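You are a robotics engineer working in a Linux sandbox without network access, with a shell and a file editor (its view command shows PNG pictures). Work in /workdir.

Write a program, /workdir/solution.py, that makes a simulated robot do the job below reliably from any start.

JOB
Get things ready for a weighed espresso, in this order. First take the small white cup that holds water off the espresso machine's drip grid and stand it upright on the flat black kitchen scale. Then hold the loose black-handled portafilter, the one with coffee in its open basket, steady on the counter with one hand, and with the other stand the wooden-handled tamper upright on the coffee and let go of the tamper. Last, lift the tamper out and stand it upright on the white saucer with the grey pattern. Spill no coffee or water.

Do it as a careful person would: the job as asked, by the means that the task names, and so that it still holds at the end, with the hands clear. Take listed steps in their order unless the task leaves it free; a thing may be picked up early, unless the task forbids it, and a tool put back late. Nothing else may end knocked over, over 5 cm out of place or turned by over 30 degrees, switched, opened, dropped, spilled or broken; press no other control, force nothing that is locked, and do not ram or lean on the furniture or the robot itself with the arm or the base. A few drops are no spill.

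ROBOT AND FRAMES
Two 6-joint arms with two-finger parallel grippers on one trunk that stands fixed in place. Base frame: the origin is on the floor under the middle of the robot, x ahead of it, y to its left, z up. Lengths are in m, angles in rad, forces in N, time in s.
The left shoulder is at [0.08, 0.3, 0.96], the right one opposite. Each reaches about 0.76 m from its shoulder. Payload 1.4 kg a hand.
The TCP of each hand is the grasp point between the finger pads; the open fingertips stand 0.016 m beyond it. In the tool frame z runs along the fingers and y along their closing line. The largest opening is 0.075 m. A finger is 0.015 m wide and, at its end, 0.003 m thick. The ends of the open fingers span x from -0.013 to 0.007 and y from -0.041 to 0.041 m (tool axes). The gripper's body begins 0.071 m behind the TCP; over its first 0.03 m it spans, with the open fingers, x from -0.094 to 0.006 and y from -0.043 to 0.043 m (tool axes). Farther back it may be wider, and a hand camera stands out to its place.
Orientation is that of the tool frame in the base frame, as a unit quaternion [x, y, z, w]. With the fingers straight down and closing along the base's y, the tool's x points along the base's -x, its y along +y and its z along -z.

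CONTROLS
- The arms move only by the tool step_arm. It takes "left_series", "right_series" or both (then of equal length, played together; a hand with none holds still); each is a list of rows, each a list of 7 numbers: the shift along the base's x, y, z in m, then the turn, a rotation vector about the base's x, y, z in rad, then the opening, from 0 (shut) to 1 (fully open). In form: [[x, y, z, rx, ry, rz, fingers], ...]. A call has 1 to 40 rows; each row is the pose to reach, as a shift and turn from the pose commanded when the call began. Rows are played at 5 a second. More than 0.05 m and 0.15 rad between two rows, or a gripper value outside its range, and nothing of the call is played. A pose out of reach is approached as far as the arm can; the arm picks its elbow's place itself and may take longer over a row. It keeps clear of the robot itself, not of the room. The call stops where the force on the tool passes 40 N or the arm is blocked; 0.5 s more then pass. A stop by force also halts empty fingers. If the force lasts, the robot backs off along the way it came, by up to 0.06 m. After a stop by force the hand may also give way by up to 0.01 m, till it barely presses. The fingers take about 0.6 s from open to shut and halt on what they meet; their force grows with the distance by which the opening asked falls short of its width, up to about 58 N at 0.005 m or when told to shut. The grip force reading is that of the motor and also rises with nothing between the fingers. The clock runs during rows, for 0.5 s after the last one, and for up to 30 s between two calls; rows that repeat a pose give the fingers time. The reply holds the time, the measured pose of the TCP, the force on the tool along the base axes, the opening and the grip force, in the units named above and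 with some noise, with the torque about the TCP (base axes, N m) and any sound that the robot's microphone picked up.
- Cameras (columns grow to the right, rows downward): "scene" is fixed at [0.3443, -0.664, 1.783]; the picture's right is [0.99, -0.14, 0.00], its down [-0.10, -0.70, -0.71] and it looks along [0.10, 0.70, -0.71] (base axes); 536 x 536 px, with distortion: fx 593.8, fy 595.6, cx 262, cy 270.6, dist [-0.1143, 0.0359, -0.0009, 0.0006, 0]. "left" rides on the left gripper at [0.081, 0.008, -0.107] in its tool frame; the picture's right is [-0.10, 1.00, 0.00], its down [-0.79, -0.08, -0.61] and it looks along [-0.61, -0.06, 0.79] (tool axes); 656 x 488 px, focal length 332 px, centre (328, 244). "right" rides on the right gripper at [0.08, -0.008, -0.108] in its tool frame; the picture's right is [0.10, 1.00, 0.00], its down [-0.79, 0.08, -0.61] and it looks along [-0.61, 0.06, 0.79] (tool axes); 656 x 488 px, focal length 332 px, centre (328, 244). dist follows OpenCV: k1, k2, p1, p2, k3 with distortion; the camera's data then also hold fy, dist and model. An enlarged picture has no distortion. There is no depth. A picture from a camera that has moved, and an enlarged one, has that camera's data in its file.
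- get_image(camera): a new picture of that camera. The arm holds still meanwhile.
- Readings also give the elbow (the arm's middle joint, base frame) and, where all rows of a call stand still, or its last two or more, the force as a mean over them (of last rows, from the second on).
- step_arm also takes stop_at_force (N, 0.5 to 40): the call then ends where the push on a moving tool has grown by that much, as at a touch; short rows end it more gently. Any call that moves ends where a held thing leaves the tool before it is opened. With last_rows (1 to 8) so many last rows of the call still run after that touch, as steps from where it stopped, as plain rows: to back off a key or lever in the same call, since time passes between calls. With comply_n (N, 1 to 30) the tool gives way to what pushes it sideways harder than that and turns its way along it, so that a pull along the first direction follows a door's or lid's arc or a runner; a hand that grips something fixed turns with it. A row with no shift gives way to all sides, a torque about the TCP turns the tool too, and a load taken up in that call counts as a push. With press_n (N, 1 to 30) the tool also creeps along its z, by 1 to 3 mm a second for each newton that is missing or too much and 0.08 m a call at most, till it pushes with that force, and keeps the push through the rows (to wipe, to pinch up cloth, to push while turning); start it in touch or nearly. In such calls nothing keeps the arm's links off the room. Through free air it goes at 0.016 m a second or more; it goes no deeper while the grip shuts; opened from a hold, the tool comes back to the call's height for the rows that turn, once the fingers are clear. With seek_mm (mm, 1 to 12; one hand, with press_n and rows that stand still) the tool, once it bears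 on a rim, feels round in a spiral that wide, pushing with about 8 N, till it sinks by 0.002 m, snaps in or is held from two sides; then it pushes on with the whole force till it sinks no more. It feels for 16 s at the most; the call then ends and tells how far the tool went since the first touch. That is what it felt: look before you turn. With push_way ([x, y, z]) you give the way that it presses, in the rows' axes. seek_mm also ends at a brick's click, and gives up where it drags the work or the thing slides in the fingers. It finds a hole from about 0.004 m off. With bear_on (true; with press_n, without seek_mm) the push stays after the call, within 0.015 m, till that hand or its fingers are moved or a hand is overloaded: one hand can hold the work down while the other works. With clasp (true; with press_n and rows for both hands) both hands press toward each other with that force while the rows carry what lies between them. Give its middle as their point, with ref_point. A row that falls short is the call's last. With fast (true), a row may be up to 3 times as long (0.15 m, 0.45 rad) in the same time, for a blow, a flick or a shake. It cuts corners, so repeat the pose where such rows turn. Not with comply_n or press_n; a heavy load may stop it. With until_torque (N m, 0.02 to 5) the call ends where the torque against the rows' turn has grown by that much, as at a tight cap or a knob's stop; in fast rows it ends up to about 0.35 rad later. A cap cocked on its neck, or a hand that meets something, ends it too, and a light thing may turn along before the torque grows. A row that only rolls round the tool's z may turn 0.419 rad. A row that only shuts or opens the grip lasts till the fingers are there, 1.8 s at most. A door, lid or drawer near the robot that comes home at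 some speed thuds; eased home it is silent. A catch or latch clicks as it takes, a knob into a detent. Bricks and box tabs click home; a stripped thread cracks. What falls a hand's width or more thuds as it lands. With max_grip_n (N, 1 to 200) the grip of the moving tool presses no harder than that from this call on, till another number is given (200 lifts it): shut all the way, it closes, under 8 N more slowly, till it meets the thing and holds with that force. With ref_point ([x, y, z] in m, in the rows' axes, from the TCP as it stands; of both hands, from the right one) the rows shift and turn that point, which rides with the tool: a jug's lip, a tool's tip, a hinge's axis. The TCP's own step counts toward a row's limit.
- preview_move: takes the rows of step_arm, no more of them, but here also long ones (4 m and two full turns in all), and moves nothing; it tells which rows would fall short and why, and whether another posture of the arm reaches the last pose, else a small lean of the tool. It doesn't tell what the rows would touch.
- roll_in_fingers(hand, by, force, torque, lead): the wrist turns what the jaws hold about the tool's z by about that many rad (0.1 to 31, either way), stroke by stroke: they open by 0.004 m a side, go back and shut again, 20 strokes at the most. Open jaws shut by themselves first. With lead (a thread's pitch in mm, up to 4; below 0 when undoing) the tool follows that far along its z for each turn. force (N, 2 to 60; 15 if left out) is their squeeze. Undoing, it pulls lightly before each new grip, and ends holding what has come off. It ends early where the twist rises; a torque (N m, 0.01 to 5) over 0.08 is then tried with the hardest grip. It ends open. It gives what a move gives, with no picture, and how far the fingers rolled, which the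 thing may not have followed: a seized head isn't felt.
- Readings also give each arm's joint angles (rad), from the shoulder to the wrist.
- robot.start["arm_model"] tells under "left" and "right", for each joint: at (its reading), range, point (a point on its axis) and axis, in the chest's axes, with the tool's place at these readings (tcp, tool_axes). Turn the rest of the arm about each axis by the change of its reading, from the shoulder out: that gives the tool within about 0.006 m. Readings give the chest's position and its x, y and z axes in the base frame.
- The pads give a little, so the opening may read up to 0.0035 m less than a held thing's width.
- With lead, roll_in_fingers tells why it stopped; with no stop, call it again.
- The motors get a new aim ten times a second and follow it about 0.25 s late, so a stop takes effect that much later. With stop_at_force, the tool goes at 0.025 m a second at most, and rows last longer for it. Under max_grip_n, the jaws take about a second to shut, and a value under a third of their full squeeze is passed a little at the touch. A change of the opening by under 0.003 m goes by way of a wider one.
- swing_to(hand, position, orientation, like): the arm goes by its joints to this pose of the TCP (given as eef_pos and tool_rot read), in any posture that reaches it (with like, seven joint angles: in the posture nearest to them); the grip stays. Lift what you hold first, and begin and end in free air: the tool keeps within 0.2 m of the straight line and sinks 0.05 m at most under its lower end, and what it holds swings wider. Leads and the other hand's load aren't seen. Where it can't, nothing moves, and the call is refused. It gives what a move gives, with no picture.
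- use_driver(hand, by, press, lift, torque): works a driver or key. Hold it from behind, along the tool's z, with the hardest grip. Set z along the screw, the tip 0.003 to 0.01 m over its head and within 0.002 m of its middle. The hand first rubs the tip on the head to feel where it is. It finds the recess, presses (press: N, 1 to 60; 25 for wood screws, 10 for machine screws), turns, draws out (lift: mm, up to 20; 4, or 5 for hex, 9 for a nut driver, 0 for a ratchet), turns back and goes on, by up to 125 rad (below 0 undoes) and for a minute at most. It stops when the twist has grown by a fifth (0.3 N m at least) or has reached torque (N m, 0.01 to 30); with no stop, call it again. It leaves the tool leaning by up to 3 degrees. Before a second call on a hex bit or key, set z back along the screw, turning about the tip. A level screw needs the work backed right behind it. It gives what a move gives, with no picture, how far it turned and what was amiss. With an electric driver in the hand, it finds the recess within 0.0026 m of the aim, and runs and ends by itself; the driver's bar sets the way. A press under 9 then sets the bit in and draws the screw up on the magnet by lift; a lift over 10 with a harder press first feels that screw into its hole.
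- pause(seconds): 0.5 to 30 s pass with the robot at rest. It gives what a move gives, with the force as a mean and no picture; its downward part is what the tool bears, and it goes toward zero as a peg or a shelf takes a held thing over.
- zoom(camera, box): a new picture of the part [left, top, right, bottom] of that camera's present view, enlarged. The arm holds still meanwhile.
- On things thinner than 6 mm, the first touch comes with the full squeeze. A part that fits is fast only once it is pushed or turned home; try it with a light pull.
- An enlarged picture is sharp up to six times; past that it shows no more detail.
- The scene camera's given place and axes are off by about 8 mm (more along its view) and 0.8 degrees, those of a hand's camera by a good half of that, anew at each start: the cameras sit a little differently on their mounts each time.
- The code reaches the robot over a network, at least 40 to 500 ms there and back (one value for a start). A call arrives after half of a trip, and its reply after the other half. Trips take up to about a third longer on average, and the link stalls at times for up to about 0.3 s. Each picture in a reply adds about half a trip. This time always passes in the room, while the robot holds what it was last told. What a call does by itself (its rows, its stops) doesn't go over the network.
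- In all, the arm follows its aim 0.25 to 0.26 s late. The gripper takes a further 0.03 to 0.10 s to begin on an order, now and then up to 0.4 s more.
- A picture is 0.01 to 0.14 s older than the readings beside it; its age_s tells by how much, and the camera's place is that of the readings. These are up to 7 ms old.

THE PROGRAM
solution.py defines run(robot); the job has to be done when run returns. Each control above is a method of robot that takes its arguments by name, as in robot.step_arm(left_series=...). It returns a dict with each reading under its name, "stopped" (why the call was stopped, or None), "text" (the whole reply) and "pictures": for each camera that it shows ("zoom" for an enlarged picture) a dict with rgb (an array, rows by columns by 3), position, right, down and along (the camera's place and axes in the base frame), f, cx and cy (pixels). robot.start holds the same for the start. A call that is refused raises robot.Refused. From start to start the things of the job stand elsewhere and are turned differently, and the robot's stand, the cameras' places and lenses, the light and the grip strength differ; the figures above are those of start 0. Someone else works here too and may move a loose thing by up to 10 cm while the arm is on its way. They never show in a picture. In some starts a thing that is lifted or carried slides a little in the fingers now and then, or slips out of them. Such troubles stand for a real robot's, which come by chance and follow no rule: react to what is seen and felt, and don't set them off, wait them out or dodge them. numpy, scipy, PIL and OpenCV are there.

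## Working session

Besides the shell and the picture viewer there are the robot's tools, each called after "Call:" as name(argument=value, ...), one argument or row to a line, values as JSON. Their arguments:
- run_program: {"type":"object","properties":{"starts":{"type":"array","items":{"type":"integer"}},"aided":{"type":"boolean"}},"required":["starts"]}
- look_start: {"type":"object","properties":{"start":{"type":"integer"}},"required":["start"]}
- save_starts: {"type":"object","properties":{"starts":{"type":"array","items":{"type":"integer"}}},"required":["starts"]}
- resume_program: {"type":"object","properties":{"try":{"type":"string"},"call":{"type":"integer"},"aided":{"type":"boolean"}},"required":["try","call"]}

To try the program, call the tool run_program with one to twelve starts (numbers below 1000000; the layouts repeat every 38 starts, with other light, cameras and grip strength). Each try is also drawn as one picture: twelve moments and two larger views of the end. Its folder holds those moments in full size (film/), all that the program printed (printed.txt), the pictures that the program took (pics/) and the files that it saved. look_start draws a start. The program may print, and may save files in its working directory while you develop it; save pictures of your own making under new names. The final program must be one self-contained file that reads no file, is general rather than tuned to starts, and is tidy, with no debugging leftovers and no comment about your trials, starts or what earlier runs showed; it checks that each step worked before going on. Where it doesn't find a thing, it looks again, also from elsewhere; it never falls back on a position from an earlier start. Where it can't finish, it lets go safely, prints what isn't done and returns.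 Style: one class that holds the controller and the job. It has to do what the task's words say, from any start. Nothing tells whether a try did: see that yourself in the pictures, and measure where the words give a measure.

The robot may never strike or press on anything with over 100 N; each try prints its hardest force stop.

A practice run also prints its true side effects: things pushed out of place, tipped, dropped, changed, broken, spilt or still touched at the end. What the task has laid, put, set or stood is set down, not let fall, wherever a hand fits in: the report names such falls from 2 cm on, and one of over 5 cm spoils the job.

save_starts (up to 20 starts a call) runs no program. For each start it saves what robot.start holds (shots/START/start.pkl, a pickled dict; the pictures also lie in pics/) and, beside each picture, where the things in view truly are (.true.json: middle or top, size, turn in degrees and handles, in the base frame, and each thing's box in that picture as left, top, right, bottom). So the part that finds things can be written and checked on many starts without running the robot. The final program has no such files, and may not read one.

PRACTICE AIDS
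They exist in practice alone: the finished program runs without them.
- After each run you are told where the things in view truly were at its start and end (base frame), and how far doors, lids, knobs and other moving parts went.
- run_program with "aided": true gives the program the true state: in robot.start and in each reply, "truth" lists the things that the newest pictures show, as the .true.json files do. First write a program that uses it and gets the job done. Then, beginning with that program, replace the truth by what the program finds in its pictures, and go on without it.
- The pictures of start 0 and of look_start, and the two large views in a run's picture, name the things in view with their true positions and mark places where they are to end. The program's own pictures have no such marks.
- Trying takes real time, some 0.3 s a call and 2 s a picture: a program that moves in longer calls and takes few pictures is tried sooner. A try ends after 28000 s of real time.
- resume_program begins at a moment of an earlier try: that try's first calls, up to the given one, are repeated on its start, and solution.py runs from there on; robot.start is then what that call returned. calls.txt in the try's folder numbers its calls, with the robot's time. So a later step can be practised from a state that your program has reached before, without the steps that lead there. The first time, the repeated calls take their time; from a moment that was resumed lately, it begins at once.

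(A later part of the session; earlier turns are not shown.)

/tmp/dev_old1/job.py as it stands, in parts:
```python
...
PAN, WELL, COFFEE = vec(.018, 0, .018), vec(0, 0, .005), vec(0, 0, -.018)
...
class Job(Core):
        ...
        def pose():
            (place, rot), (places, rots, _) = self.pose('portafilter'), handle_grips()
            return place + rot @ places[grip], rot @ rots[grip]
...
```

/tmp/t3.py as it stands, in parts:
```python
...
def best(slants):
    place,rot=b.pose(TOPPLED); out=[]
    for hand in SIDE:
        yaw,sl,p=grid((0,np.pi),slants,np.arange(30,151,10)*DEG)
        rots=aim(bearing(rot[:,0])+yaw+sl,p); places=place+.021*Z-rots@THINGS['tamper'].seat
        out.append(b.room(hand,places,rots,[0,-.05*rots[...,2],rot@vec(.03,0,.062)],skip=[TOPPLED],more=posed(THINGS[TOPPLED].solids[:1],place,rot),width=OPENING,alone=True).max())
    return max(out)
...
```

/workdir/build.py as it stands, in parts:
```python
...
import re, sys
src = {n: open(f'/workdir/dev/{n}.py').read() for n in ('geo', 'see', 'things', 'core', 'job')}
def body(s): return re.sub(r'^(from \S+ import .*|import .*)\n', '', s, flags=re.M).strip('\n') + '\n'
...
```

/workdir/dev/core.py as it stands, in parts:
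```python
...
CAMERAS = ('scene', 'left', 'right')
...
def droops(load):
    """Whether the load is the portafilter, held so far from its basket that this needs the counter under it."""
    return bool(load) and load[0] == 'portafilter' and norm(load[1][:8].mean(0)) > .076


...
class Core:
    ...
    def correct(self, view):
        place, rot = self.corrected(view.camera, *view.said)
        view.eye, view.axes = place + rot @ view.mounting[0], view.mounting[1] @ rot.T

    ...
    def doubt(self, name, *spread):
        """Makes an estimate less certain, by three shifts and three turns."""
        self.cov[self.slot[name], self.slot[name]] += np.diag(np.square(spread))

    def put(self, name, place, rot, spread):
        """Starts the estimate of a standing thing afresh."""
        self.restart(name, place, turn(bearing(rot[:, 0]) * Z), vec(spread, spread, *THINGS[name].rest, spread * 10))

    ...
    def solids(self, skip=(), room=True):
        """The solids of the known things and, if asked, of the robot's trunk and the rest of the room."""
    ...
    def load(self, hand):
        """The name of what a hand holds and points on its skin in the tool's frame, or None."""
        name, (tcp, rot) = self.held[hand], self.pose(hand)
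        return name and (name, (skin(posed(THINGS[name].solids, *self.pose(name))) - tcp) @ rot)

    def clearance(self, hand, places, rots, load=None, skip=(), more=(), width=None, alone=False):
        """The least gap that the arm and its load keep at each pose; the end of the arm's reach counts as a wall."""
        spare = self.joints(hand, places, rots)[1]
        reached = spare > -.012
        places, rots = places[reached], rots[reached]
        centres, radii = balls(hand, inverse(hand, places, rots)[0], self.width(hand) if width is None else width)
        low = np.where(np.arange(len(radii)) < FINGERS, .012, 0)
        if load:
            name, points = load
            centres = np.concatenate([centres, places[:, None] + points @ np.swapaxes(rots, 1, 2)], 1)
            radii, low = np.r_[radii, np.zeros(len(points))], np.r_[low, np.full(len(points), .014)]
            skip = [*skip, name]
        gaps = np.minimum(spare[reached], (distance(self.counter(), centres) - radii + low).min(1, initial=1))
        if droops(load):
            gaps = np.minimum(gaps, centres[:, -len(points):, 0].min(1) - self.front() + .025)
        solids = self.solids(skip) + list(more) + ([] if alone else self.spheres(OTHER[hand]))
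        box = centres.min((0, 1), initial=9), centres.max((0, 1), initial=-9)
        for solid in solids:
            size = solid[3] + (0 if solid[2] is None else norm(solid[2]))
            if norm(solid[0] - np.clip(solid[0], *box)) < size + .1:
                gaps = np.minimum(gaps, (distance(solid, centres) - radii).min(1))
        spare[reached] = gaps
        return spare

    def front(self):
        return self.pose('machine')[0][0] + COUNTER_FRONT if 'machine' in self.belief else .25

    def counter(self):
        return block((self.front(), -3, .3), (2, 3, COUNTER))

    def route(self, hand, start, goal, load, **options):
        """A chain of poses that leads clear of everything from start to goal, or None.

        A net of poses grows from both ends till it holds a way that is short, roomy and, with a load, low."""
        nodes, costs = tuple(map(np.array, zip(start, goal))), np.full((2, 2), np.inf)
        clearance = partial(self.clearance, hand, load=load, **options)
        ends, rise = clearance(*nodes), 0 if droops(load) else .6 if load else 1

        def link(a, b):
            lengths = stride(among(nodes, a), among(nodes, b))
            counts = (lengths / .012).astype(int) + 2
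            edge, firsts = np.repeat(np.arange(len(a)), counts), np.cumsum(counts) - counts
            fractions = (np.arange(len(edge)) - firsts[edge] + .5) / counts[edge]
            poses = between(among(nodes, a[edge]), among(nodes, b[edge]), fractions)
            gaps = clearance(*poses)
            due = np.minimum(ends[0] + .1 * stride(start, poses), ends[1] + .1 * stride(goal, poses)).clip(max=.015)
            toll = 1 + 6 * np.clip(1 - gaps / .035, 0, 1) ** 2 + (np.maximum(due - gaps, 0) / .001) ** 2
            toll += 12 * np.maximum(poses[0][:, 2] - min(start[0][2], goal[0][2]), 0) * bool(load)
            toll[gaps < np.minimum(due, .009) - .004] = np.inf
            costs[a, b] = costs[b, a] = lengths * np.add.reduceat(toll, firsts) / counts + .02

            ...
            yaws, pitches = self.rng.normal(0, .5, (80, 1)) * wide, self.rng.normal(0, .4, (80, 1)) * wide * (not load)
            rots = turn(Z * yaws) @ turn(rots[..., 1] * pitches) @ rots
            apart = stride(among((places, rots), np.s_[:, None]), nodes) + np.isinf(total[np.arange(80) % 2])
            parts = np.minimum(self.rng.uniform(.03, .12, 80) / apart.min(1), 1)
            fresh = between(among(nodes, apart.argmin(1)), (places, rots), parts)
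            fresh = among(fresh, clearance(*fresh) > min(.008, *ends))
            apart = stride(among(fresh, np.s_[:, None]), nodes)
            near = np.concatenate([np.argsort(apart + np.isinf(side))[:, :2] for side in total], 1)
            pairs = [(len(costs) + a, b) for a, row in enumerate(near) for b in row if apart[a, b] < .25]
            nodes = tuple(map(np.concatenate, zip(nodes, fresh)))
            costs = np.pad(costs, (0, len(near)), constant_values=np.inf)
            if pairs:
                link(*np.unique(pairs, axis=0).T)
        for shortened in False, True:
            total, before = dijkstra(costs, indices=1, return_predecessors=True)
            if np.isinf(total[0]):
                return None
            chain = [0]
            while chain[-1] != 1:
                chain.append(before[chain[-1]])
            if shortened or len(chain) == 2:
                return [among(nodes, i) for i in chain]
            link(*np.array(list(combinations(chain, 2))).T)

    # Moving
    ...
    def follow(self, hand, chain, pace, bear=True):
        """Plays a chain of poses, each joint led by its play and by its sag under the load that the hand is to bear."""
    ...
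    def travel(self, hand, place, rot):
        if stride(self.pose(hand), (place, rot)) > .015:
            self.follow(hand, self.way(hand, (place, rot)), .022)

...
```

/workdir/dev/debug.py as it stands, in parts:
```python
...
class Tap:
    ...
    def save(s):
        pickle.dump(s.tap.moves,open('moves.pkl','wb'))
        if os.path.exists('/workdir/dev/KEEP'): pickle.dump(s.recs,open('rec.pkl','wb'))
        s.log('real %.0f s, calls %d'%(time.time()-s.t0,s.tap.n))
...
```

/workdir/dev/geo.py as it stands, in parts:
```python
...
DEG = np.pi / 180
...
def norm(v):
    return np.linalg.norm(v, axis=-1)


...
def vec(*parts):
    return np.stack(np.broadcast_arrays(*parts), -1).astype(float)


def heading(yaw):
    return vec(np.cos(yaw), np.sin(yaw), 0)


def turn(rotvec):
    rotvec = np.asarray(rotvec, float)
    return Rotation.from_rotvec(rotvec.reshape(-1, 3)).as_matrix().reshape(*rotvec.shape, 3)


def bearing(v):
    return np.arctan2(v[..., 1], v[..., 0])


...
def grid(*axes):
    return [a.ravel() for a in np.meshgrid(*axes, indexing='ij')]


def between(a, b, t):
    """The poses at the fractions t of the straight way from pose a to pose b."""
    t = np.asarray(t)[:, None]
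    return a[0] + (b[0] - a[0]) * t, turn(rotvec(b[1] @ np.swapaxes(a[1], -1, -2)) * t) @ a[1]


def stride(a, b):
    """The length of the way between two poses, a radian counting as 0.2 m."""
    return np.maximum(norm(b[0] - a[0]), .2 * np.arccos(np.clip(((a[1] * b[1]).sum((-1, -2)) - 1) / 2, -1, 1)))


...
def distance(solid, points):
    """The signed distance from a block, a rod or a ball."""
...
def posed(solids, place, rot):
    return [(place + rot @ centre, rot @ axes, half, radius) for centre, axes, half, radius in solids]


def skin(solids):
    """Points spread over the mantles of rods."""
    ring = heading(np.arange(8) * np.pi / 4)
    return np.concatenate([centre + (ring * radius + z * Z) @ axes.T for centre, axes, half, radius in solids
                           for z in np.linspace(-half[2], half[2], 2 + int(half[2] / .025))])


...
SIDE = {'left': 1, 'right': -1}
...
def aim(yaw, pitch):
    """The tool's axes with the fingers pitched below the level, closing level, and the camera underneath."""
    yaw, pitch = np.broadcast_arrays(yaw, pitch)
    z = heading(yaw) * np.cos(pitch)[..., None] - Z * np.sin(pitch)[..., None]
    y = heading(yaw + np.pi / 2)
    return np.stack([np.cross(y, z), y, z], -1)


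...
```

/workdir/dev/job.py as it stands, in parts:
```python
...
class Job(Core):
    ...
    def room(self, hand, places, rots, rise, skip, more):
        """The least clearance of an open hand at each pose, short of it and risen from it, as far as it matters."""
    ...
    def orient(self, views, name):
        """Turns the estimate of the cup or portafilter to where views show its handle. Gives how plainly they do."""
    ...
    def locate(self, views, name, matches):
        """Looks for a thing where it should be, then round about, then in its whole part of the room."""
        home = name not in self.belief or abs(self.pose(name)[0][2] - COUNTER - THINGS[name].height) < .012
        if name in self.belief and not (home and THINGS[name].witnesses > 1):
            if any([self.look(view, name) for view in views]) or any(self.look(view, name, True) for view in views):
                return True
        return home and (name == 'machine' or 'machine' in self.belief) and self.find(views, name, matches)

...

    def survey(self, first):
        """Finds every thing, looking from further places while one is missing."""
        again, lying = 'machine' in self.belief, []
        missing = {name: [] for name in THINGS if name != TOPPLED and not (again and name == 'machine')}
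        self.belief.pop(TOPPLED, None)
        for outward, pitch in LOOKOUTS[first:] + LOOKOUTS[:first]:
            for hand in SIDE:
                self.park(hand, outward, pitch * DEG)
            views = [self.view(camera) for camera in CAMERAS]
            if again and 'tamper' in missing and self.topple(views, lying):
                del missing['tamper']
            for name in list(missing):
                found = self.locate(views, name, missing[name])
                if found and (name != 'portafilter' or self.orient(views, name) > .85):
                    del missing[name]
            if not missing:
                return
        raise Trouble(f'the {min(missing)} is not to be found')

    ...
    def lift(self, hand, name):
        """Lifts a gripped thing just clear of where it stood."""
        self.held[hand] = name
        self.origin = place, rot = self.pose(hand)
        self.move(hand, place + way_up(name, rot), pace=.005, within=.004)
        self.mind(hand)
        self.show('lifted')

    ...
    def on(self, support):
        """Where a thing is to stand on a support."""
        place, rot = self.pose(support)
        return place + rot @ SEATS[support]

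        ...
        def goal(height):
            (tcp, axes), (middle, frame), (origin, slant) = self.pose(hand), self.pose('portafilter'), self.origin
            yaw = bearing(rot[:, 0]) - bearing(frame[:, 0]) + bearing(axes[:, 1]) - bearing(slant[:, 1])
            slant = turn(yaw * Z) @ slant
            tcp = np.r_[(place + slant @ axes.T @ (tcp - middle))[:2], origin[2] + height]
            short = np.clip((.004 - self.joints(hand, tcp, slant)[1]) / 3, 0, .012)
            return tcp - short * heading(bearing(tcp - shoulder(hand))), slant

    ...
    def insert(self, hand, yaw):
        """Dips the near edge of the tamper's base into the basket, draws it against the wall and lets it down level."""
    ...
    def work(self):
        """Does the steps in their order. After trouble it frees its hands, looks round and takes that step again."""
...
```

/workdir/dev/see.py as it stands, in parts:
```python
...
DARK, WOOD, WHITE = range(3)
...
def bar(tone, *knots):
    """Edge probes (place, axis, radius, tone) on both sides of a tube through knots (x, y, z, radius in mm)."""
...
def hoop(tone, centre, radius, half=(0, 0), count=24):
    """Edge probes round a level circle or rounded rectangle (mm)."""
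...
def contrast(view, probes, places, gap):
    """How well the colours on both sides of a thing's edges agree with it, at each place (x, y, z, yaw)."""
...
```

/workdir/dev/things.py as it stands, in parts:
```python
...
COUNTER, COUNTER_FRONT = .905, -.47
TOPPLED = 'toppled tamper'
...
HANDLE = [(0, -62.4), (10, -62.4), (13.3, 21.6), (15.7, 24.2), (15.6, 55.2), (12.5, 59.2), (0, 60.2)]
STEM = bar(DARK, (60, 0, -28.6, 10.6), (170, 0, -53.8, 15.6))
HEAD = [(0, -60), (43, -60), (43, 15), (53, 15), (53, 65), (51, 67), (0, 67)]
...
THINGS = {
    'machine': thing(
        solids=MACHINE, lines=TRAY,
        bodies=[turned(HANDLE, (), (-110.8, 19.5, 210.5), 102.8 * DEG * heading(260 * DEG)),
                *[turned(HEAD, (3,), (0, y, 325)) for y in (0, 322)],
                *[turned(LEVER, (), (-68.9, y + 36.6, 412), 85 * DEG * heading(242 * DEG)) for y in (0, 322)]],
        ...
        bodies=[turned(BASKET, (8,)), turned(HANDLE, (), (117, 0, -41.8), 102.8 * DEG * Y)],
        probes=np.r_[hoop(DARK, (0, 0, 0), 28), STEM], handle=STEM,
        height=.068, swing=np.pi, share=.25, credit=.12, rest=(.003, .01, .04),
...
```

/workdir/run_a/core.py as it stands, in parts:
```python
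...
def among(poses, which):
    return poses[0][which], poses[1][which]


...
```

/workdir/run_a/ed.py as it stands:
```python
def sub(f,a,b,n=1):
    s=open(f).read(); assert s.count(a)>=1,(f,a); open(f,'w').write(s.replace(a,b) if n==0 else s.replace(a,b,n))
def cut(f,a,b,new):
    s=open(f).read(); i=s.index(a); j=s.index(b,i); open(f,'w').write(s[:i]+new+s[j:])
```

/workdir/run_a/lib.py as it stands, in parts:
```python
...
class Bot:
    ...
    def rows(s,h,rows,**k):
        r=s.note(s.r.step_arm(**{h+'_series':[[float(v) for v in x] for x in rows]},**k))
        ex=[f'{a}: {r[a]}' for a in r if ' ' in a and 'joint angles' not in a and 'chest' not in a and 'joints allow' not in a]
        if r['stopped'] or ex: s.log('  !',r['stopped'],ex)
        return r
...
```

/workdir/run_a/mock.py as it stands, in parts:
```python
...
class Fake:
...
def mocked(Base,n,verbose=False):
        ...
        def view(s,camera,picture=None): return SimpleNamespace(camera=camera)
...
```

View /tmp/b.png

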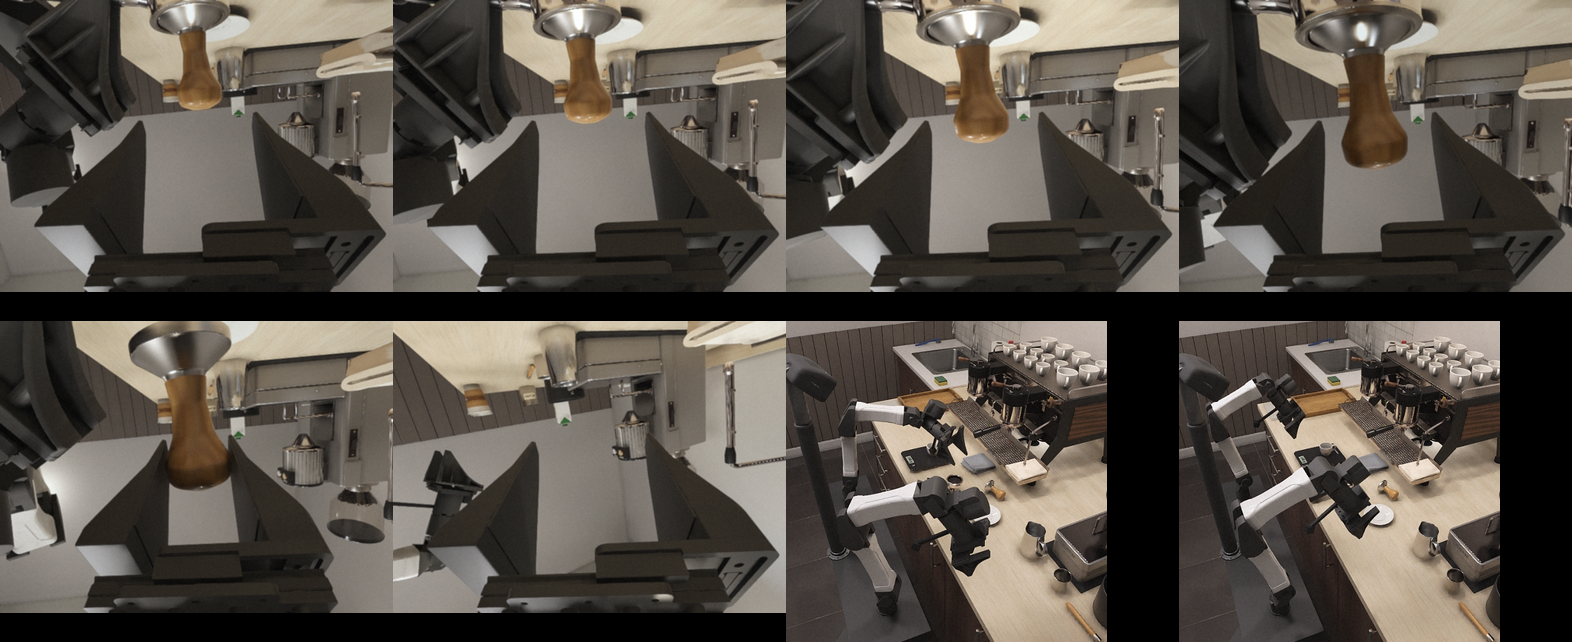

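View /tmp/a.png

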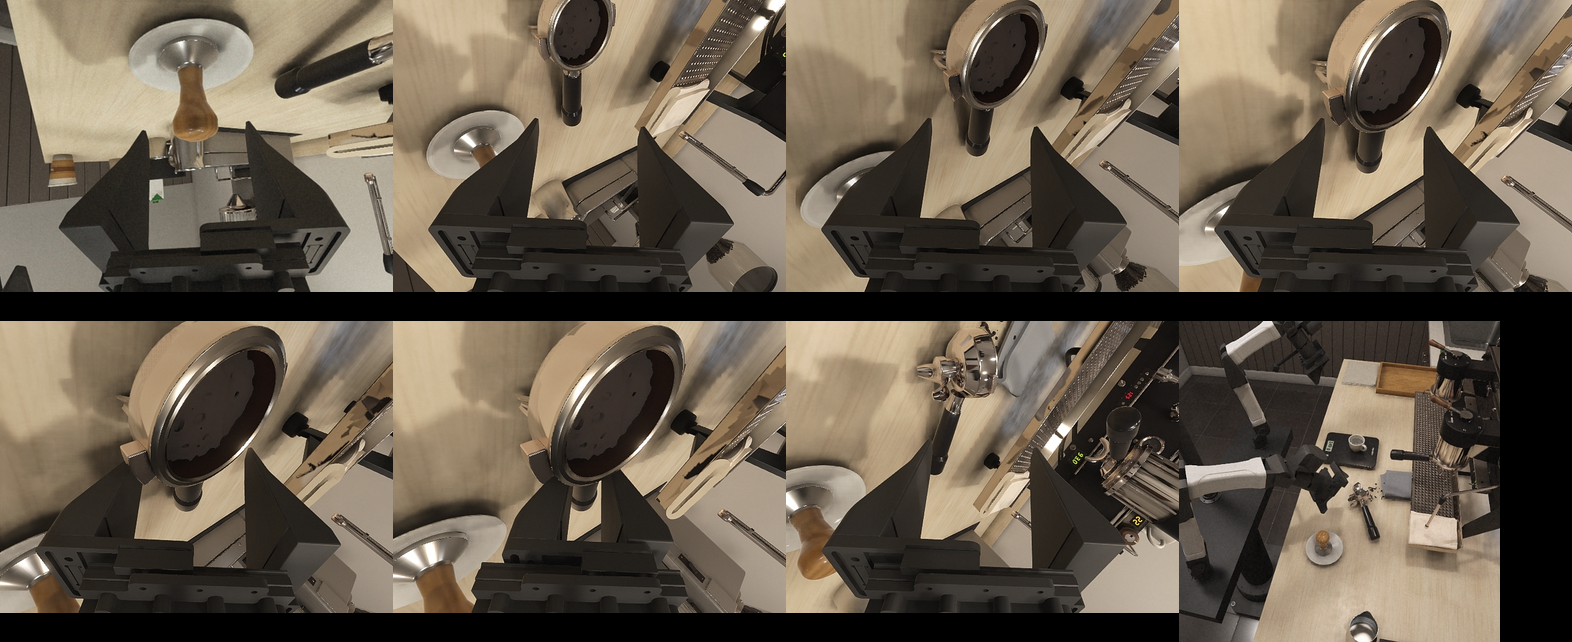

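```bash
cd /workdir/runs; grep -il "left the tool\|has slipped" */printed.txt | tr '\n' ' '; echo; grep -h "left the tool\|has slipped" 0*/printed.txt /dev/null -H | cut -c1-170; for f in 036_start313/pics/{143,147,155}_left.json 036_start304/pics/{237,241,245}_right.json; do cat $f; echo; done
```

```text
028_start83/printed.txt 029_start133/printed.txt 029_start147/printed.txt 029_start150/printed.txt 031_start199/printed.txt 031_start205/printed.txt 031_start211/printed.txt 034_start221/printed.txt 036_start304/printed.txt 036_start313/printed.txt 
028_start83/printed.txt:Trouble with standing the tamper on the saucer: the left arm was stopped in row 11 (left hand): the held thing left the tool; the commanded pose i
029_start133/printed.txt:Trouble with standing the tamper on the coffee: the left arm was stopped in row 13 (left hand): the held thing left the tool; the commanded pose 
029_start147/printed.txt:Trouble with standing the cup on the scale: the left arm was stopped in row 5 (left hand): the held thing left the tool; the commanded pose is no
029_start150/printed.txt:Trouble with standing the tamper on the coffee: the right arm was stopped in row 10 (right hand): the held thing left the tool; the commanded pos
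031_start199/printed.txt:Trouble with standing the cup on the scale: the left arm was stopped in row 12 (left hand): the held thing left the tool; the commanded pose is n
031_start205/printed.txt:Trouble with standing the tamper on the coffee: the left arm was stopped in row 11 (left hand): the held thing left the tool; the commanded pose 
031_start211/printed.txt:Trouble with standing the cup on the scale: the left arm was stopped in row 16 (left hand): the held thing left the tool; the commanded pose is n
031_start211/printed.txt:Trouble with standing the tamper on the coffee: the left arm was stopped in row 13 (left hand): the held thing left the tool; the commanded pose 
031_start211/printed.txt:Trouble with standing the tamper on the saucer: the left arm was stopped in row 11 (left hand): the held thing left the tool; the commanded pose 
034_start221/printed.txt:Trouble with standing the tamper on the saucer: the left arm was stopped in row 11 (left hand): the held thing left the tool; the commanded pose 
034_start221/printed.txt:Trouble with standing the tamper on the saucer: the left arm was stopped in row 14 (left hand): the held thing left the tool; the commanded pose 
036_start304/printed.txt:Trouble with putting the portafilter back: the right arm was stopped in row 11 (right hand): the held thing left the tool; the commanded pose is 
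036_start313/printed.txt:Trouble with standing the tamper on the saucer: the left arm was stopped in row 10 (left hand): the held thing left the tool; the commanded pose 
{"position": [0.4871, 0.2322, 1.0035], "right": [0.9956, 0.0311, 0.0885], "down": [-0.0931, 0.2115, 0.9729], "along": [0.0115, -0.9769, 0.2134], "f": 332.1, "cx": 328.0, "cy": 244.0, "age_s": 0.044}
{"position": [0.486, 0.2318, 1.0428], "right": [0.995, 0.0329, 0.0942], "down": [-0.0989, 0.204, 0.9739], "along": [0.0129, -0.9784, 0.2063], "f": 332.1, "cx": 328.0, "cy": 244.0, "age_s": 0.027}
{"position": [0.4332, 0.1823, 1.0751], "right": [0.8962, 0.4099, 0.1696], "down": [-0.2617, 0.1798, 0.9482], "along": [0.3582, -0.8942, 0.2684], "f": 332.1, "cx": 328.0, "cy": 244.0, "age_s": 0.03}
{"position": [0.4568, 0.0447, 1.0115], "right": [0.7164, 0.2993, 0.6302], "down": [-0.3048, -0.6784, 0.6686], "along": [0.6276, -0.671, -0.3948], "f": 332.1, "cx": 328.0, "cy": 244.0, "age_s": 0.014}
{"position": [0.4574, 0.0463, 1.0215], "right": [0.7102, 0.3021, 0.6358], "down": [-0.3084, -0.6784, 0.6669], "along": [0.6328, -0.6697, -0.3886], "f": 332.1, "cx": 328.0, "cy": 244.0, "age_s": 0.026}
{"position": [0.3428, 0.0301, 1.1033], "right": [0.4425, 0.5354, 0.7194], "down": [-0.0219, -0.7956, 0.6055], "along": [0.8966, -0.2837, -0.3403], "f": 332.1, "cx": 328.0, "cy": 244.0, "age_s": 0.025}
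```

```bash
cd /workdir; cat dev/mock.py; cat /tmp/m1.py; cat dev/truth.py
```

```text
"A kinematic stand-in for the robot, to check planning only."
from debug import *
from truth import layout
class Fake:
    Refused=ValueError
    def __init__(s,n):
        s.start=pickle.load(open(f'/workdir/shots/{n}/start.pkl','rb')); s.r={k:v for k,v in s.start.items() if k!='pictures'}; s.n=0; s.rows=0
    def step_arm(s,**a):
        h='left' if 'left_series' in a else 'right'; rows=np.array(a[h+'_series']); row=rows[-1]; s.n+=1; s.rows+=len(rows)
        d=np.diff(np.r_[np.zeros((1,7)),rows],axis=0); assert len(rows)<=40 and norm(d[:,:3]).max()<=.05 and norm(d[:,3:6]).max()<=.15,(norm(d[:,:3]).max(),norm(d[:,3:6]).max())
        if not hasattr(s,'cmd'): s.cmd={k:(np.array(s.r[k+'_eef_pos']),Rotation.from_quat(s.r[k+'_tool_rot']).as_matrix()) for k in SIDE}
        p,R=s.cmd[h]; p,R=s.cmd[h]=p+row[:3],turn(row[3:6])@R
        q=inverse(h,p,R)[0]; q0=inverse(h,np.array(s.r[h+'_eef_pos']),Rotation.from_quat(s.r[h+'_tool_rot']).as_matrix())[0]
        q=q-s.job.lag[h]; p,R,_=forward(h,q)
        s.r.update({h+'_eef_pos':p,h+'_tool_rot':Rotation.from_matrix(R).as_quat(),h+'_joint angles':np.insert(q,2,0),h+'_gripper_width':row[6]*OPENING,'stopped':None})
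        return dict(s.r)
    def pause(s,seconds): return dict(s.r)
def mocked(Base,n,verbose=False):
    class M(Base):
        def log(s,*a):
            s.lines.append(' '.join(map(str,a)))
            if verbose: print(*a)
        def show(s,*a): pass
        def seated(s): return True
        def orient(s,*a): return 1
        def view(s,camera,picture=None): return SimpleNamespace(camera=camera)
        def look(s,*a,**k): return True
        def survey(s,first):
            for h in SIDE: s.park(h)
        def fingers(s,hand,width,force=200):
            s.opening[hand]=width/OPENING
            if width==0:
                name=min(('cup','tamper','portafilter'),key=lambda n:min(distance(x,s.pose(hand)[0]) for x in posed(THINGS[n].solids,*s.pose(n))))
                s.opening[hand]=np.mean(THINGS[name].width)/OPENING
            s.send(hand,[[0]*6+[s.opening[hand]]])
        def touch_down(s,hand,height): s.move(hand,s.pose(hand)[0]-height*Z,within=.0005); return True
    f=Fake(n); M.lines=[]; b=M(f); f.job=b; W=layout(n)
    for name,p,y in (('cup',W['cup'],-98*DEG),('tamper',W['tamper'],0),('saucer',W['saucer'],0),('scale',W['scale']-.018*Z,0),('portafilter',W['basket'],W['yaw']),('machine',W['o']+(.783,.07,.905),0)):
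        b.put(name,p,turn(y*Z),.003)
    return b
def nearest(b,hand,place,rot,load):
    c,r=balls(hand,inverse(hand,place,rot)[0],b.width(hand)); kind=['finger']*FINGERS+['hand']*len(HAND_BALLS)+['arm']*(len(r)-FINGERS-len(HAND_BALLS))
    low=np.where(np.arange(len(r))<FINGERS,.012,0)
    if load: c=np.r_[c,place+load[1]@rot.T]; r=np.r_[r,np.zeros(len(load[1]))]; kind+=['load']*len(load[1]); low=np.r_[low,np.full(len(load[1]),.014)]
    S=[(n+str(i),s) for n in THINGS if n in b.belief and not(load and n==load[0]) and n!='machine' for i,s in enumerate(posed(THINGS[n].solids,*b.pose(n)))]+[('room%d'%i,s) for i,s in enumerate(posed(ROOM,*b.pose('machine')))]+[('other',s) for s in b.spheres(OTHER[hand])]+[('trunk',s) for s in b.solids(list(THINGS))[:2]]
    o=[((distance(s,c)-r).min(),n,kind[(distance(s,c)-r).argmin()]) for n,s in S]; g=distance(b.counter(),c)-r+low; o.append((g.min(),'counter',kind[g.argmin()]))
    return '%s-%s'%min(o)[1:]
import sys,io,contextlib; sys.path.insert(0,'/tmp/snap')
from mock import *
from job import *
for n in map(int,sys.argv[1:]):
    b=mocked(Job,n); t=time.time(); o=io.StringIO(); way=b.way
    def w(hand,goal):
        c=way(hand,goal); l=b.load(hand)
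        P=[between(a,e,np.linspace(0,1,int(stride(a,e)/.006)+2)) for a,e in zip(c,c[1:])]; P=tuple(map(np.concatenate,zip(*P)))
        g=b.clearance(hand,*P,l); r=b.joints(hand,*P)[1]; phys=g[g<r-1e-6]
        if len(phys) and phys.min()<.012: b.log('tight',hand[0],l and l[0],'%d/%d/%d'%(g[0]*1e3,phys.min()*1e3,g[-1]*1e3),nearest(b,hand,*among(P,np.where(g<r-1e-6,g,1).argmin()),l))
        return c
    b.way=w
    with contextlib.redirect_stdout(o): b.work()
    print(n,'FAIL' if 'Not done' in o.getvalue() else 'OK','%.0fs'%(time.time()-t),b.robot.n,'calls',b.robot.rows,'rows'); print('    '+' | '.join(l for l in b.lines if not l.startswith(('miss','bring','take'))).replace('portafilter','pf').replace('pitch ','p').replace('plan ','').replace(' None','')[:1800],flush=True)
import json,numpy as np
def layout(i):
    T={}
    for c in ['scene','left','right']:
        for t in json.load(open(f'/workdir/shots/{i}/pics/000_{c}.true.json'))['things']: T.setdefault(t['name'],t)
    return from_truth(T)
def from_truth(T):
    o=np.array(T['kitchen scale pan']['top'])-[.478,.28,.923]
    return dict(o=o,cup=o+[.7735,.2474,1.005],scale=o+[.46,.28,.923],tamper=np.r_[T['tamper']['centre'][:2],.905],saucer=np.r_[T['saucer']['centre'][:2],.905],
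      basket=np.r_[T['left portafilter']['top'][:2],.973],yaw=np.radians(T['left portafilter']['yaw']-90))
```

```bash
cd /workdir; cat > /tmp/h1.py <<'EOF'
"Heights at which loads travel."
import sys,io,contextlib; sys.path.insert(0,'/tmp/snap')
from mock import *
from job import *
for n in map(int,sys.argv[1:]):
    b=mocked(Job,n); t=time.time(); o=io.StringIO(); follow=b.follow; rec=[]; lift=b.lift
    def l(hand,name): rec.append([name,[]]); lift(hand,name)
    def f(hand,chain,pace,bear=True):
        name=b.held[hand]
        if name:
            P=[between(a,e,np.linspace(0,1,int(stride(a,e)/.005)+2)[1:]) for a,e in zip(chain,chain[1:])]; P=tuple(map(np.concatenate,zip(*P)))
            tcp,rot=b.pose(hand); foot=(b.pose(name)[0]-tcp)@rot
            rec[-1][1]+=list((P[0]+P[1]@foot)[:,2]-COUNTER-THINGS[name].height*(name=='portafilter'))
        follow(hand,chain,pace,bear)
    b.follow=f; b.lift=l
    with contextlib.redirect_stdout(o): b.work()
    print(n,'FAIL' if 'Not done' in o.getvalue() else 'OK',' | '.join('%s len %d max %d >5cm %d'%(k[:3],len(h)/2,max(h)*1e3,(np.array(h)>.05).sum()/2) for k,h in rec),flush=True)
EOF
cp dev/*.py /tmp/snap/; export OMP_NUM_THREADS=1; (python /tmp/h1.py 0 6 8 12 14 15 17 18 19 > /tmp/h_a.txt & python /tmp/h1.py 21 22 23 27 29 30 33 36 9 > /tmp/h_b.txt; wait); cat /tmp/h_a.txt /tmp/h_b.txt
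```

```text
Still running in the background as job /tmp/bash_jobs.1000/cecc304f3c80 (pid 11163).
```

```bash
cat /tmp/h_a.txt /tmp/h_b.txt
```

```text
0 OK cup len 56 max 134 >5cm 50 | cup len 29 max 64 >5cm 7 | por len 34 max 34 >5cm 0 | tam len 38 max 97 >5cm 28 | tam len 35 max 109 >5cm 21 | por len 34 max 42 >5cm 0
6 OK cup len 53 max 135 >5cm 47 | cup len 32 max 74 >5cm 9 | por len 30 max 31 >5cm 0 | tam len 40 max 95 >5cm 30 | tam len 29 max 106 >5cm 22 | tam len 52 max 58 >5cm 6 | por len 30 max 28 >5cm 0
8 OK cup len 56 max 135 >5cm 50 | cup len 38 max 55 >5cm 9 | por len 35 max 19 >5cm 0 | tam len 48 max 94 >5cm 31 | tam len 27 max 105 >5cm 20 | tam len 57 max 78 >5cm 30 | por len 36 max 25 >5cm 0
12 OK cup len 59 max 135 >5cm 53 | cup len 32 max 55 >5cm 4 | por len 20 max 31 >5cm 0 | tam len 36 max 95 >5cm 28 | tam len 48 max 115 >5cm 33 | tam len 82 max 103 >5cm 51 | por len 21 max 25 >5cm 0
14 OK cup len 56 max 134 >5cm 50 | cup len 29 max 64 >5cm 7 | por len 29 max 31 >5cm 0 | tam len 48 max 95 >5cm 29 | tam len 34 max 102 >5cm 19 | por len 28 max 21 >5cm 0
15 OK cup len 56 max 134 >5cm 50 | cup len 29 max 64 >5cm 7 | por len 27 max 24 >5cm 0 | tam len 44 max 95 >5cm 31 | tam len 41 max 105 >5cm 24 | por len 27 max 25 >5cm 0
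17 OK cup len 56 max 134 >5cm 50 | cup len 29 max 64 >5cm 7 | por len 74 max 126 >5cm 50 | tam len 49 max 95 >5cm 36 | tam len 83 max 112 >5cm 53 | por len 75 max 70 >5cm 20
18 OK cup len 56 max 134 >5cm 50 | cup len 29 max 64 >5cm 7 | por len 35 max 31 >5cm 0 | tam len 41 max 99 >5cm 31 | tam len 35 max 112 >5cm 22 | por len 40 max 44 >5cm 0
19 OK cup len 56 max 134 >5cm 50 | cup len 29 max 64 >5cm 7 | por len 28 max 29 >5cm 0 | tam len 37 max 95 >5cm 28 | tam len 36 max 101 >5cm 20 | por len 24 max 24 >5cm 0
21 OK cup len 56 max 135 >5cm 50 | cup len 38 max 55 >5cm 9 | por len 15 max 27 >5cm 0 | tam len 35 max 102 >5cm 27 | tam len 28 max 115 >5cm 21 | tam len 51 max 65 >5cm 18 | por len 15 max 26 >5cm 0
22 OK cup len 56 max 135 >5cm 50 | cup len 38 max 55 >5cm 9 | por len 27 max 33 >5cm 0 | tam len 34 max 99 >5cm 26 | tam len 26 max 111 >5cm 20 | tam len 36 max 60 >5cm 3 | por len 28 max 36 >5cm 0
23 OK cup len 54 max 134 >5cm 48 | cup len 30 max 61 >5cm 6 | por len 31 max 31 >5cm 0 | tam len 39 max 94 >5cm 29 | tam len 47 max 105 >5cm 30 | por len 29 max 21 >5cm 0
27 OK cup len 56 max 134 >5cm 50 | cup len 29 max 64 >5cm 7 | por len 36 max 31 >5cm 0 | tam len 40 max 97 >5cm 29 | tam len 25 max 102 >5cm 19 | tam len 72 max 66 >5cm 19 | por len 35 max 32 >5cm 0
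29 OK cup len 58 max 135 >5cm 52 | cup len 32 max 55 >5cm 4 | tam len 49 max 61 >5cm 29 | por len 22 max 17 >5cm 0 | tam len 54 max 99 >5cm 41 | tam len 48 max 114 >5cm 34 | tam len 92 max 70 >5cm 12 | por len 22 max 16 >5cm 0
30 OK cup len 53 max 135 >5cm 47 | cup len 31 max 56 >5cm 4 | por len 29 max 30 >5cm 0 | tam len 47 max 95 >5cm 34 | tam len 39 max 115 >5cm 27 | por len 26 max 30 >5cm 0
33 OK cup len 71 max 137 >5cm 64 | cup len 58 max 53 >5cm 6 | por len 26 max 31 >5cm 0 | tam len 17 max 50 >5cm 0 | tam len 47 max 95 >5cm 37 | tam len 44 max 121 >5cm 31 | por len 26 max 28 >5cm 0
36 OK cup len 56 max 134 >5cm 51 | cup len 33 max 59 >5cm 5 | por len 15 max 25 >5cm 0 | por len 72 max 94 >5cm 42 | tam len 51 max 95 >5cm 37 | tam len 77 max 105 >5cm 47 | por len 67 max 122 >5cm 38
9 OK cup len 56 max 134 >5cm 50 | cup len 29 max 64 >5cm 7 | tam len 41 max 108 >5cm 31 | tam len 43 max 102 >5cm 28
```

```bash
cd /workdir; cat > /tmp/t1.py <<'EOF'
"How often a toppled tamper can be taken by its knob, or else by its base."
import sys; sys.path.insert(0,'/tmp/snap')
from mock import *
from job import *
rng=np.random.default_rng(int(sys.argv[1])); rows=[]
yaws, pitches = grid(np.radians(np.r_[-36:37:9, 144:217:9]), np.arange(30, 151, 5) * DEG)
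y2,p2=grid(np.radians(np.r_[-10:11:10,170:191:10]),np.arange(30,151,5)*DEG)
for n in range(int(sys.argv[1]),38,2):
    b=mocked(Job,n); b.belief.pop('tamper'); b.put('cup',b.on('scale'),np.eye(3),.003); c=b.pose('portafilter')[0]; k=0
    while k<12:
        mid=np.r_[(c+rng.uniform(.08,.19)*heading(rng.uniform(0,7)))[:2],COUNTER]; rot=turn(rng.uniform(0,7)*Z); place=mid-.027*rot[:,0]
        pts=skin(posed(THINGS[TOPPLED].solids,place,rot))
        if min(distance(s,pts).min() for s in b.solids([TOPPLED]))<.002 or pts[:,0].min()<b.front(): continue
        k+=1; b.put(TOPPLED,place,rot,.003); S=posed(THINGS[TOPPLED].solids,place,rot); m=[]
        rots=aim(bearing(rot[:,0])+yaws,pitches); places=place+.021*Z-rots@THINGS['tamper'].seat
        m.append(max((b.room(h,places,rots,rot@vec(.03,0,.062),[TOPPLED],S[:1])-.003*abs(np.cos(pitches))-.018*np.sin(yaws)**2).max() for h in SIDE))
        rots=aim(bearing(rot[:,0])+y2,p2); places=place+rot@vec(.066,0,.028)-rots@THINGS['tamper'].seat
        m.append(max(b.room(h,places,rots,.015*Z,[TOPPLED],S[1:]).max() for h in SIDE))
        rows.append((n,*mid[:2],bearing(rot[:,0])/DEG,*m))
np.save('/tmp/t1_%s.npy'%sys.argv[1],rows)
EOF
export OMP_NUM_THREADS=1; time (python /tmp/t1.py 0 & python /tmp/t1.py 1; wait); python - <<'EOF'
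import numpy as np
r=np.r_[np.load('/tmp/t1_0.npy'),np.load('/tmp/t1_1.npy')]
k,b=r[:,4],r[:,5]
print(len(r),'knob>0',(k>0).mean(),'knob>-.01',(k>-.01).mean(),'else base>0',((k<=0)&(b>0)).mean(),'knob<-.01 base>-.005',((k<-.01)&(b>-.005)).mean())
for lo,hi in (.3,.4),(.4,.5),(.5,.55),(.55,.6),(.6,.7):
    s=(r[:,1]>lo)&(r[:,1]<=hi); print(lo,hi,s.sum(),(k[s]>0).mean().round(2),(k[s]>-.01).mean().round(2),((k>-.01)|(b>-.005))[s].mean().round(2))
EOF
```

```text
456 knob>0 0.6798245614035088 knob>-.01 0.8662280701754386 else base>0 0.1337719298245614 knob<-.01 base>-.005 0.046052631578947366
0.3 0.4 79 0.92 0.99 0.99
0.4 0.5 163 0.83 0.95 0.99
0.5 0.55 85 0.73 0.89 0.95
0.55 0.6 63 0.35 0.76 0.86
0.6 0.7 66 0.27 0.58 0.64
real	0m26.699s
user	0m51.102s
sys	0m0.851s
```

```bash
cd /workdir; cat > /tmp/c1.py <<'EOF'
import sys,json; sys.path.insert(0,'/workdir/dev')
from mock import *
from job import *
from PIL import Image
class R:
    Refused=KeyError
    def __init__(s,n): s.start=pickle.load(open(f'/workdir/shots/{n}/start.pkl','rb'))
class J(Job):
    def log(s,*a): pass
    def note(s,v,name,m,best):
        if name=='portafilter' and best: s.q.append('%s %.2f'%(v.camera[0],best.quality))
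MOUTH=hoop(DARK,(0,0,0),28)
def score(b,V):
    p,r=b.pose('portafilter'); o=[]
    for v in V: b.correct(v); o.append(contrast(v,MOUTH,vec(*p,[0]),.005)[0])
    return np.round(o,2)
if sys.argv[1]=='x':
    d='/workdir/runs/036_start304/pics/'
    def pic(f): return dict(json.load(open(d+f+'.json')),rgb=np.array(Image.open(d+f+'.png').convert('RGB')))
    r=R(304); b=J(r); b.q=[]; V=[b.view(c,r.start['pictures'][c]) for c in CAMERAS]
    for name in THINGS:
        if name!=TOPPLED: b.locate(V,name,[])
    print(score(b,V),b.q)
    for fs,p,y in (('249_scene','250_left','251_right'),(.5,.0,.973),-55),(('284_scene',),(.502,-.029,.973),22):
        b.q=[]; b.put('portafilter',np.array(p),turn(y*DEG*Z),.03); b.doubt('portafilter',0,0,.02,.2,.2,0)
        V=[b.view(f[4:],pic(f)) for f in fs]; print(b.locate(V,'portafilter',[]),b.orient(V,'portafilter'),score(b,V),b.pose('portafilter')[0],b.pose('portafilter')[1][:,2],b.q)
else:
  for n in map(int,sys.argv[1:]):
    r=R(n); b=J(r); b.q=[]; V=[b.view(c,r.start['pictures'][c]) for c in CAMERAS]
    o=[b.locate(V,name,[]) for name in ('machine','scale','portafilter')]
    print(n,o,o[-1] and score(b,V),b.q,flush=True)
EOF
ls shots | tr '\n' ' '; cat runs/036_start304/pics/249_scene.json
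```

```text
0 1 10 11 12 13 14 15 16 17 18 19 2 20 21 22 23 24 25 26 27 28 29 3 30 31 32 33 34 35 36 37 4 5 6 7 8 9 {"position": [0.5761, -0.6176, 1.8329], "right": [0.9841, 0.1778, 0.0], "down": [0.1375, -0.7614, -0.6335], "along": [-0.1126, 0.6234, -0.7737], "f": 520.5, "cx": 262.0, "cy": 270.6, "fy": 522.1, "dist": [-0.1143, 0.0359, -0.0009, 0.0006, 0], "model": "radial", "age_s": 0.057}
```

Call:
save_starts(
  starts=[304],
)

```text
shots/304: start.pkl, pics/000_scene.true.json, pics/000_right.true.json, pics/000_left.true.json
```

```bash
cd /workdir; export OMP_NUM_THREADS=1; python /tmp/c1.py x; (python /tmp/c1.py 0 2 4 6 8 10 12 14 16 18 > /tmp/c_a.txt & python /tmp/c1.py 1 3 5 7 9 11 13 15 17 19 > /tmp/c_b.txt; wait); cat /tmp/c_a.txt /tmp/c_b.txt
```

```text
[1.   0.42 0.  ] ['s 0.86', 'l 0.98']
True 0.9379765 [-0.21  0.19 -0.26] [0.5458 0.0506 0.9463] [0.3297 0.4273 0.8419] ['s 0.59', 's 0.71', 'l 0.60', 'l 0.67', 'r 0.83']
False 0.2616395 [0.3] [ 0.502 -0.029  0.973] [0. 0. 1.] ['s 0.60', 's 0.57', 's 0.58', 's 0.41', 's 0.42', 's 0.39', 's 0.42', 's 0.39', 's 0.51']
0 [True, True, True] [1.   0.38 0.  ] ['s 0.92', 'l 1.00']
2 [True, True, True] [0.99 0.   0.  ] ['s 0.82']
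4 [True, True, True] [ 1.    0.   -0.02] ['s 0.89']
6 [True, True, True] [0.98 0.   0.15] ['s 0.86', 'r 0.70', 'r 0.62']
8 [True, True, True] [1.   0.   0.54] ['s 0.84', 'r 0.68', 'r 0.63']
10 [True, True, True] [1.   0.86 0.  ] ['s 0.82', 'l 0.83']
12 [True, True, True] [0.98 0.   0.  ] ['s 0.78']
14 [True, True, True] [1.  0.4 0. ] ['s 0.82', 'l 0.49', 'l 0.45']
16 [True, True, True] [0.99 0.   0.  ] ['s 0.78', 'l 1.01']
18 [True, True, True] [1.   0.36 0.  ] ['s 0.90', 'l 0.82']
1 [True, True, True] [1. 0. 0.] ['s 0.89']
3 [True, True, True] [1. 0. 0.] ['s 0.84', 'l 1.07']
5 [False, False, False] False []
7 [True, True, True] [1. 0. 0.] ['s 0.92', 'l 0.95']
9 [True, True, True] [1.   0.21 0.  ] ['s 0.76', 'l 0.98']
11 [True, True, True] [ 0.99  0.   -0.05] ['s 0.44', 's 0.49', 's 0.74', 'l 0.41', 'l 0.52', 'r 0.69', 'r 0.69', 'l 0.56', 'l 0.56']
13 [True, True, True] [1.   0.54 0.  ] ['s 0.84', 'l 0.94']
15 [True, True, True] [1. 0. 0.] ['s 0.89']
17 [True, True, True] [1.   0.   0.62] ['s 0.79', 'r 0.93']
19 [True, True, True] [0.99 0.   0.  ] ['s 0.86']
```

```bash
cd /workdir; python - <<'EOF'
import sys; sys.path.insert(0,'/workdir/dev')
from ed import *
f='/workdir/dev/core.py'
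sub(f,'''        gaps = np.minimum(spare[reached], (distance(self.counter(), centres) - radii + low).min(1, initial=1))
''','''        heights = distance(self.counter(), centres) - radii
        heights += low + heights.clip(0) * (radii == 0)
        gaps = np.minimum(spare[reached], heights.min(1, initial=1))
''')
sub(f,'''        """The least gap that the arm and its load keep at each pose; the end of the arm's reach counts as a wall."""
''','''        """The least gap that the arm and its load keep at each pose.

        The end of the arm's reach counts as a wall. The fingers and the load may come close to the counter."""
''')
sub(f,'''        A net of poses grows from both ends till it holds a way that is short, roomy and, with a load, low."""
''','''        A net of poses grows from both ends till it holds a way that is short and roomy. With a load it is also low, so
        that a fall would do little harm."""
''')
sub(f,'''        ends, rise = clearance(*nodes), 0 if droops(load) else .6 if load else 1

''','''        ends, floor = clearance(*nodes), nodes[0][:, 2].min()
        rise = 0 if droops(load) else .6 if load else 1

        def add(poses):
            nonlocal nodes, costs
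            nodes = tuple(map(np.concatenate, zip(nodes, poses)))
            costs = np.pad(costs, (0, len(poses[0])), constant_values=np.inf)
            return np.arange(len(costs) - len(poses[0]), len(costs))

''')
sub(f,"np.maximum(poses[0][:, 2] - min(start[0][2], goal[0][2]), 0) * bool(load)","np.maximum(poses[0][:, 2] - floor, 0) * bool(load)")
sub(f,'''            pairs = [(len(costs) + a, b) for a, row in enumerate(near) for b in row if apart[a, b] < .25]
            nodes = tuple(map(np.concatenate, zip(nodes, fresh)))
            costs = np.pad(costs, (0, len(near)), constant_values=np.inf)
''','''            pairs = [(a, b) for a, row, lengths in zip(add(fresh), near, apart) for b in row if lengths[b] < .25]
''')
sub(f,'''            link(*np.array(list(combinations(chain, 2))).T)
''','''            places, rots = among(nodes, chain[1:-1])
            for part in (.5, 1) if load else ():
                chain += [*add((places + part * (floor - places[:, 2:]) * Z, rots))]
            link(*np.array(list(combinations(chain, 2))).T)
''')
f='/workdir/dev/things.py'
sub(f,"STEM = bar(","COFFEE = hoop(DARK, (0, 0, 0), 28)\nSTEM = bar(")
sub(f,"np.r_[hoop(DARK, (0, 0, 0), 28), STEM]","np.r_[COFFEE, STEM]")
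f='/workdir/dev/job.py'
sub(f,'''    def survey(self, first):
''','''    def shows_coffee(self, views):
        """Whether the portafilter lies right way up: a view shows the coffee in it, unless the tamper covers that."""
        place = self.pose('portafilter')[0]
        for view in views:
            self.correct(view)
        return (any(contrast(view, COFFEE, vec(*place, [0]), .005)[0] > .6 for view in views)
                or any(norm((self.pose(name)[0] - place)[:2]) < .07 for name in {'tamper', TOPPLED} & {*self.belief}))

    def survey(self, first):
''')
sub(f,'''                found = self.locate(views, name, missing[name])
                if found and (name != 'portafilter' or self.orient(views, name) > .85):
                    del missing[name]
''','''                found = self.locate(views, name, missing[name])
                if found and (name != 'portafilter' or self.orient(views, name) > .85 and self.shows_coffee(views)):
                    del missing[name]
''')
sub(f,"f'the {min(missing)} is not to be found'","f'no upright {min(missing)} is to be found'")
EOF
cp dev/*.py /tmp/snap/; export OMP_NUM_THREADS=1; (timeout 550 python /tmp/h1.py 0 6 12 17 18 > /tmp/h_a.txt & timeout 550 python /tmp/h1.py 21 22 27 36 9 > /tmp/h_b.txt; wait); cat /tmp/h_a.txt /tmp/h_b.txt
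```

```text
0 OK cup len 56 max 134 >5cm 50 | cup len 29 max 64 >5cm 7 | por len 34 max 34 >5cm 0 | tam len 38 max 97 >5cm 28 | tam len 35 max 109 >5cm 21 | por len 34 max 42 >5cm 0
6 OK cup len 53 max 135 >5cm 47 | cup len 32 max 74 >5cm 9 | por len 29 max 21 >5cm 0 | tam len 40 max 95 >5cm 30 | tam len 26 max 106 >5cm 19 | tam len 52 max 62 >5cm 21 | por len 29 max 26 >5cm 0
12 OK cup len 59 max 135 >5cm 53 | cup len 32 max 55 >5cm 4 | por len 20 max 31 >5cm 0 | tam len 36 max 95 >5cm 28 | tam len 47 max 115 >5cm 37 | tam len 85 max 54 >5cm 8 | por len 21 max 25 >5cm 0
17 OK cup len 56 max 134 >5cm 50 | cup len 29 max 64 >5cm 7 | por len 74 max 126 >5cm 52 | tam len 49 max 95 >5cm 36 | tam len 83 max 112 >5cm 54 | por len 74 max 71 >5cm 20
18 OK cup len 56 max 134 >5cm 50 | cup len 29 max 64 >5cm 7 | por len 35 max 31 >5cm 0 | tam len 41 max 99 >5cm 31 | tam len 35 max 112 >5cm 22 | por len 37 max 41 >5cm 0
21 OK cup len 56 max 135 >5cm 50 | cup len 38 max 55 >5cm 9 | por len 15 max 27 >5cm 0 | tam len 36 max 102 >5cm 27 | tam len 29 max 115 >5cm 22 | tam len 54 max 68 >5cm 22 | por len 15 max 26 >5cm 0
22 OK cup len 56 max 135 >5cm 50 | cup len 38 max 55 >5cm 9 | por len 27 max 22 >5cm 0 | tam len 34 max 99 >5cm 26 | tam len 25 max 111 >5cm 18 | tam len 37 max 54 >5cm 2 | por len 28 max 27 >5cm 0
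27 OK cup len 56 max 134 >5cm 50 | cup len 29 max 64 >5cm 7 | por len 36 max 24 >5cm 0 | tam len 40 max 97 >5cm 29 | tam len 30 max 102 >5cm 22 | tam len 66 max 107 >5cm 40 | por len 35 max 26 >5cm 0
36 OK cup len 56 max 134 >5cm 51 | cup len 33 max 59 >5cm 5 | por len 14 max 21 >5cm 0 | por len 63 max 91 >5cm 41 | tam len 50 max 97 >5cm 39 | tam len 73 max 105 >5cm 36 | por len 73 max 103 >5cm 39
9 OK cup len 56 max 134 >5cm 50 | cup len 29 max 64 >5cm 7 | tam len 41 max 108 >5cm 31 | tam len 43 max 102 >5cm 28
```

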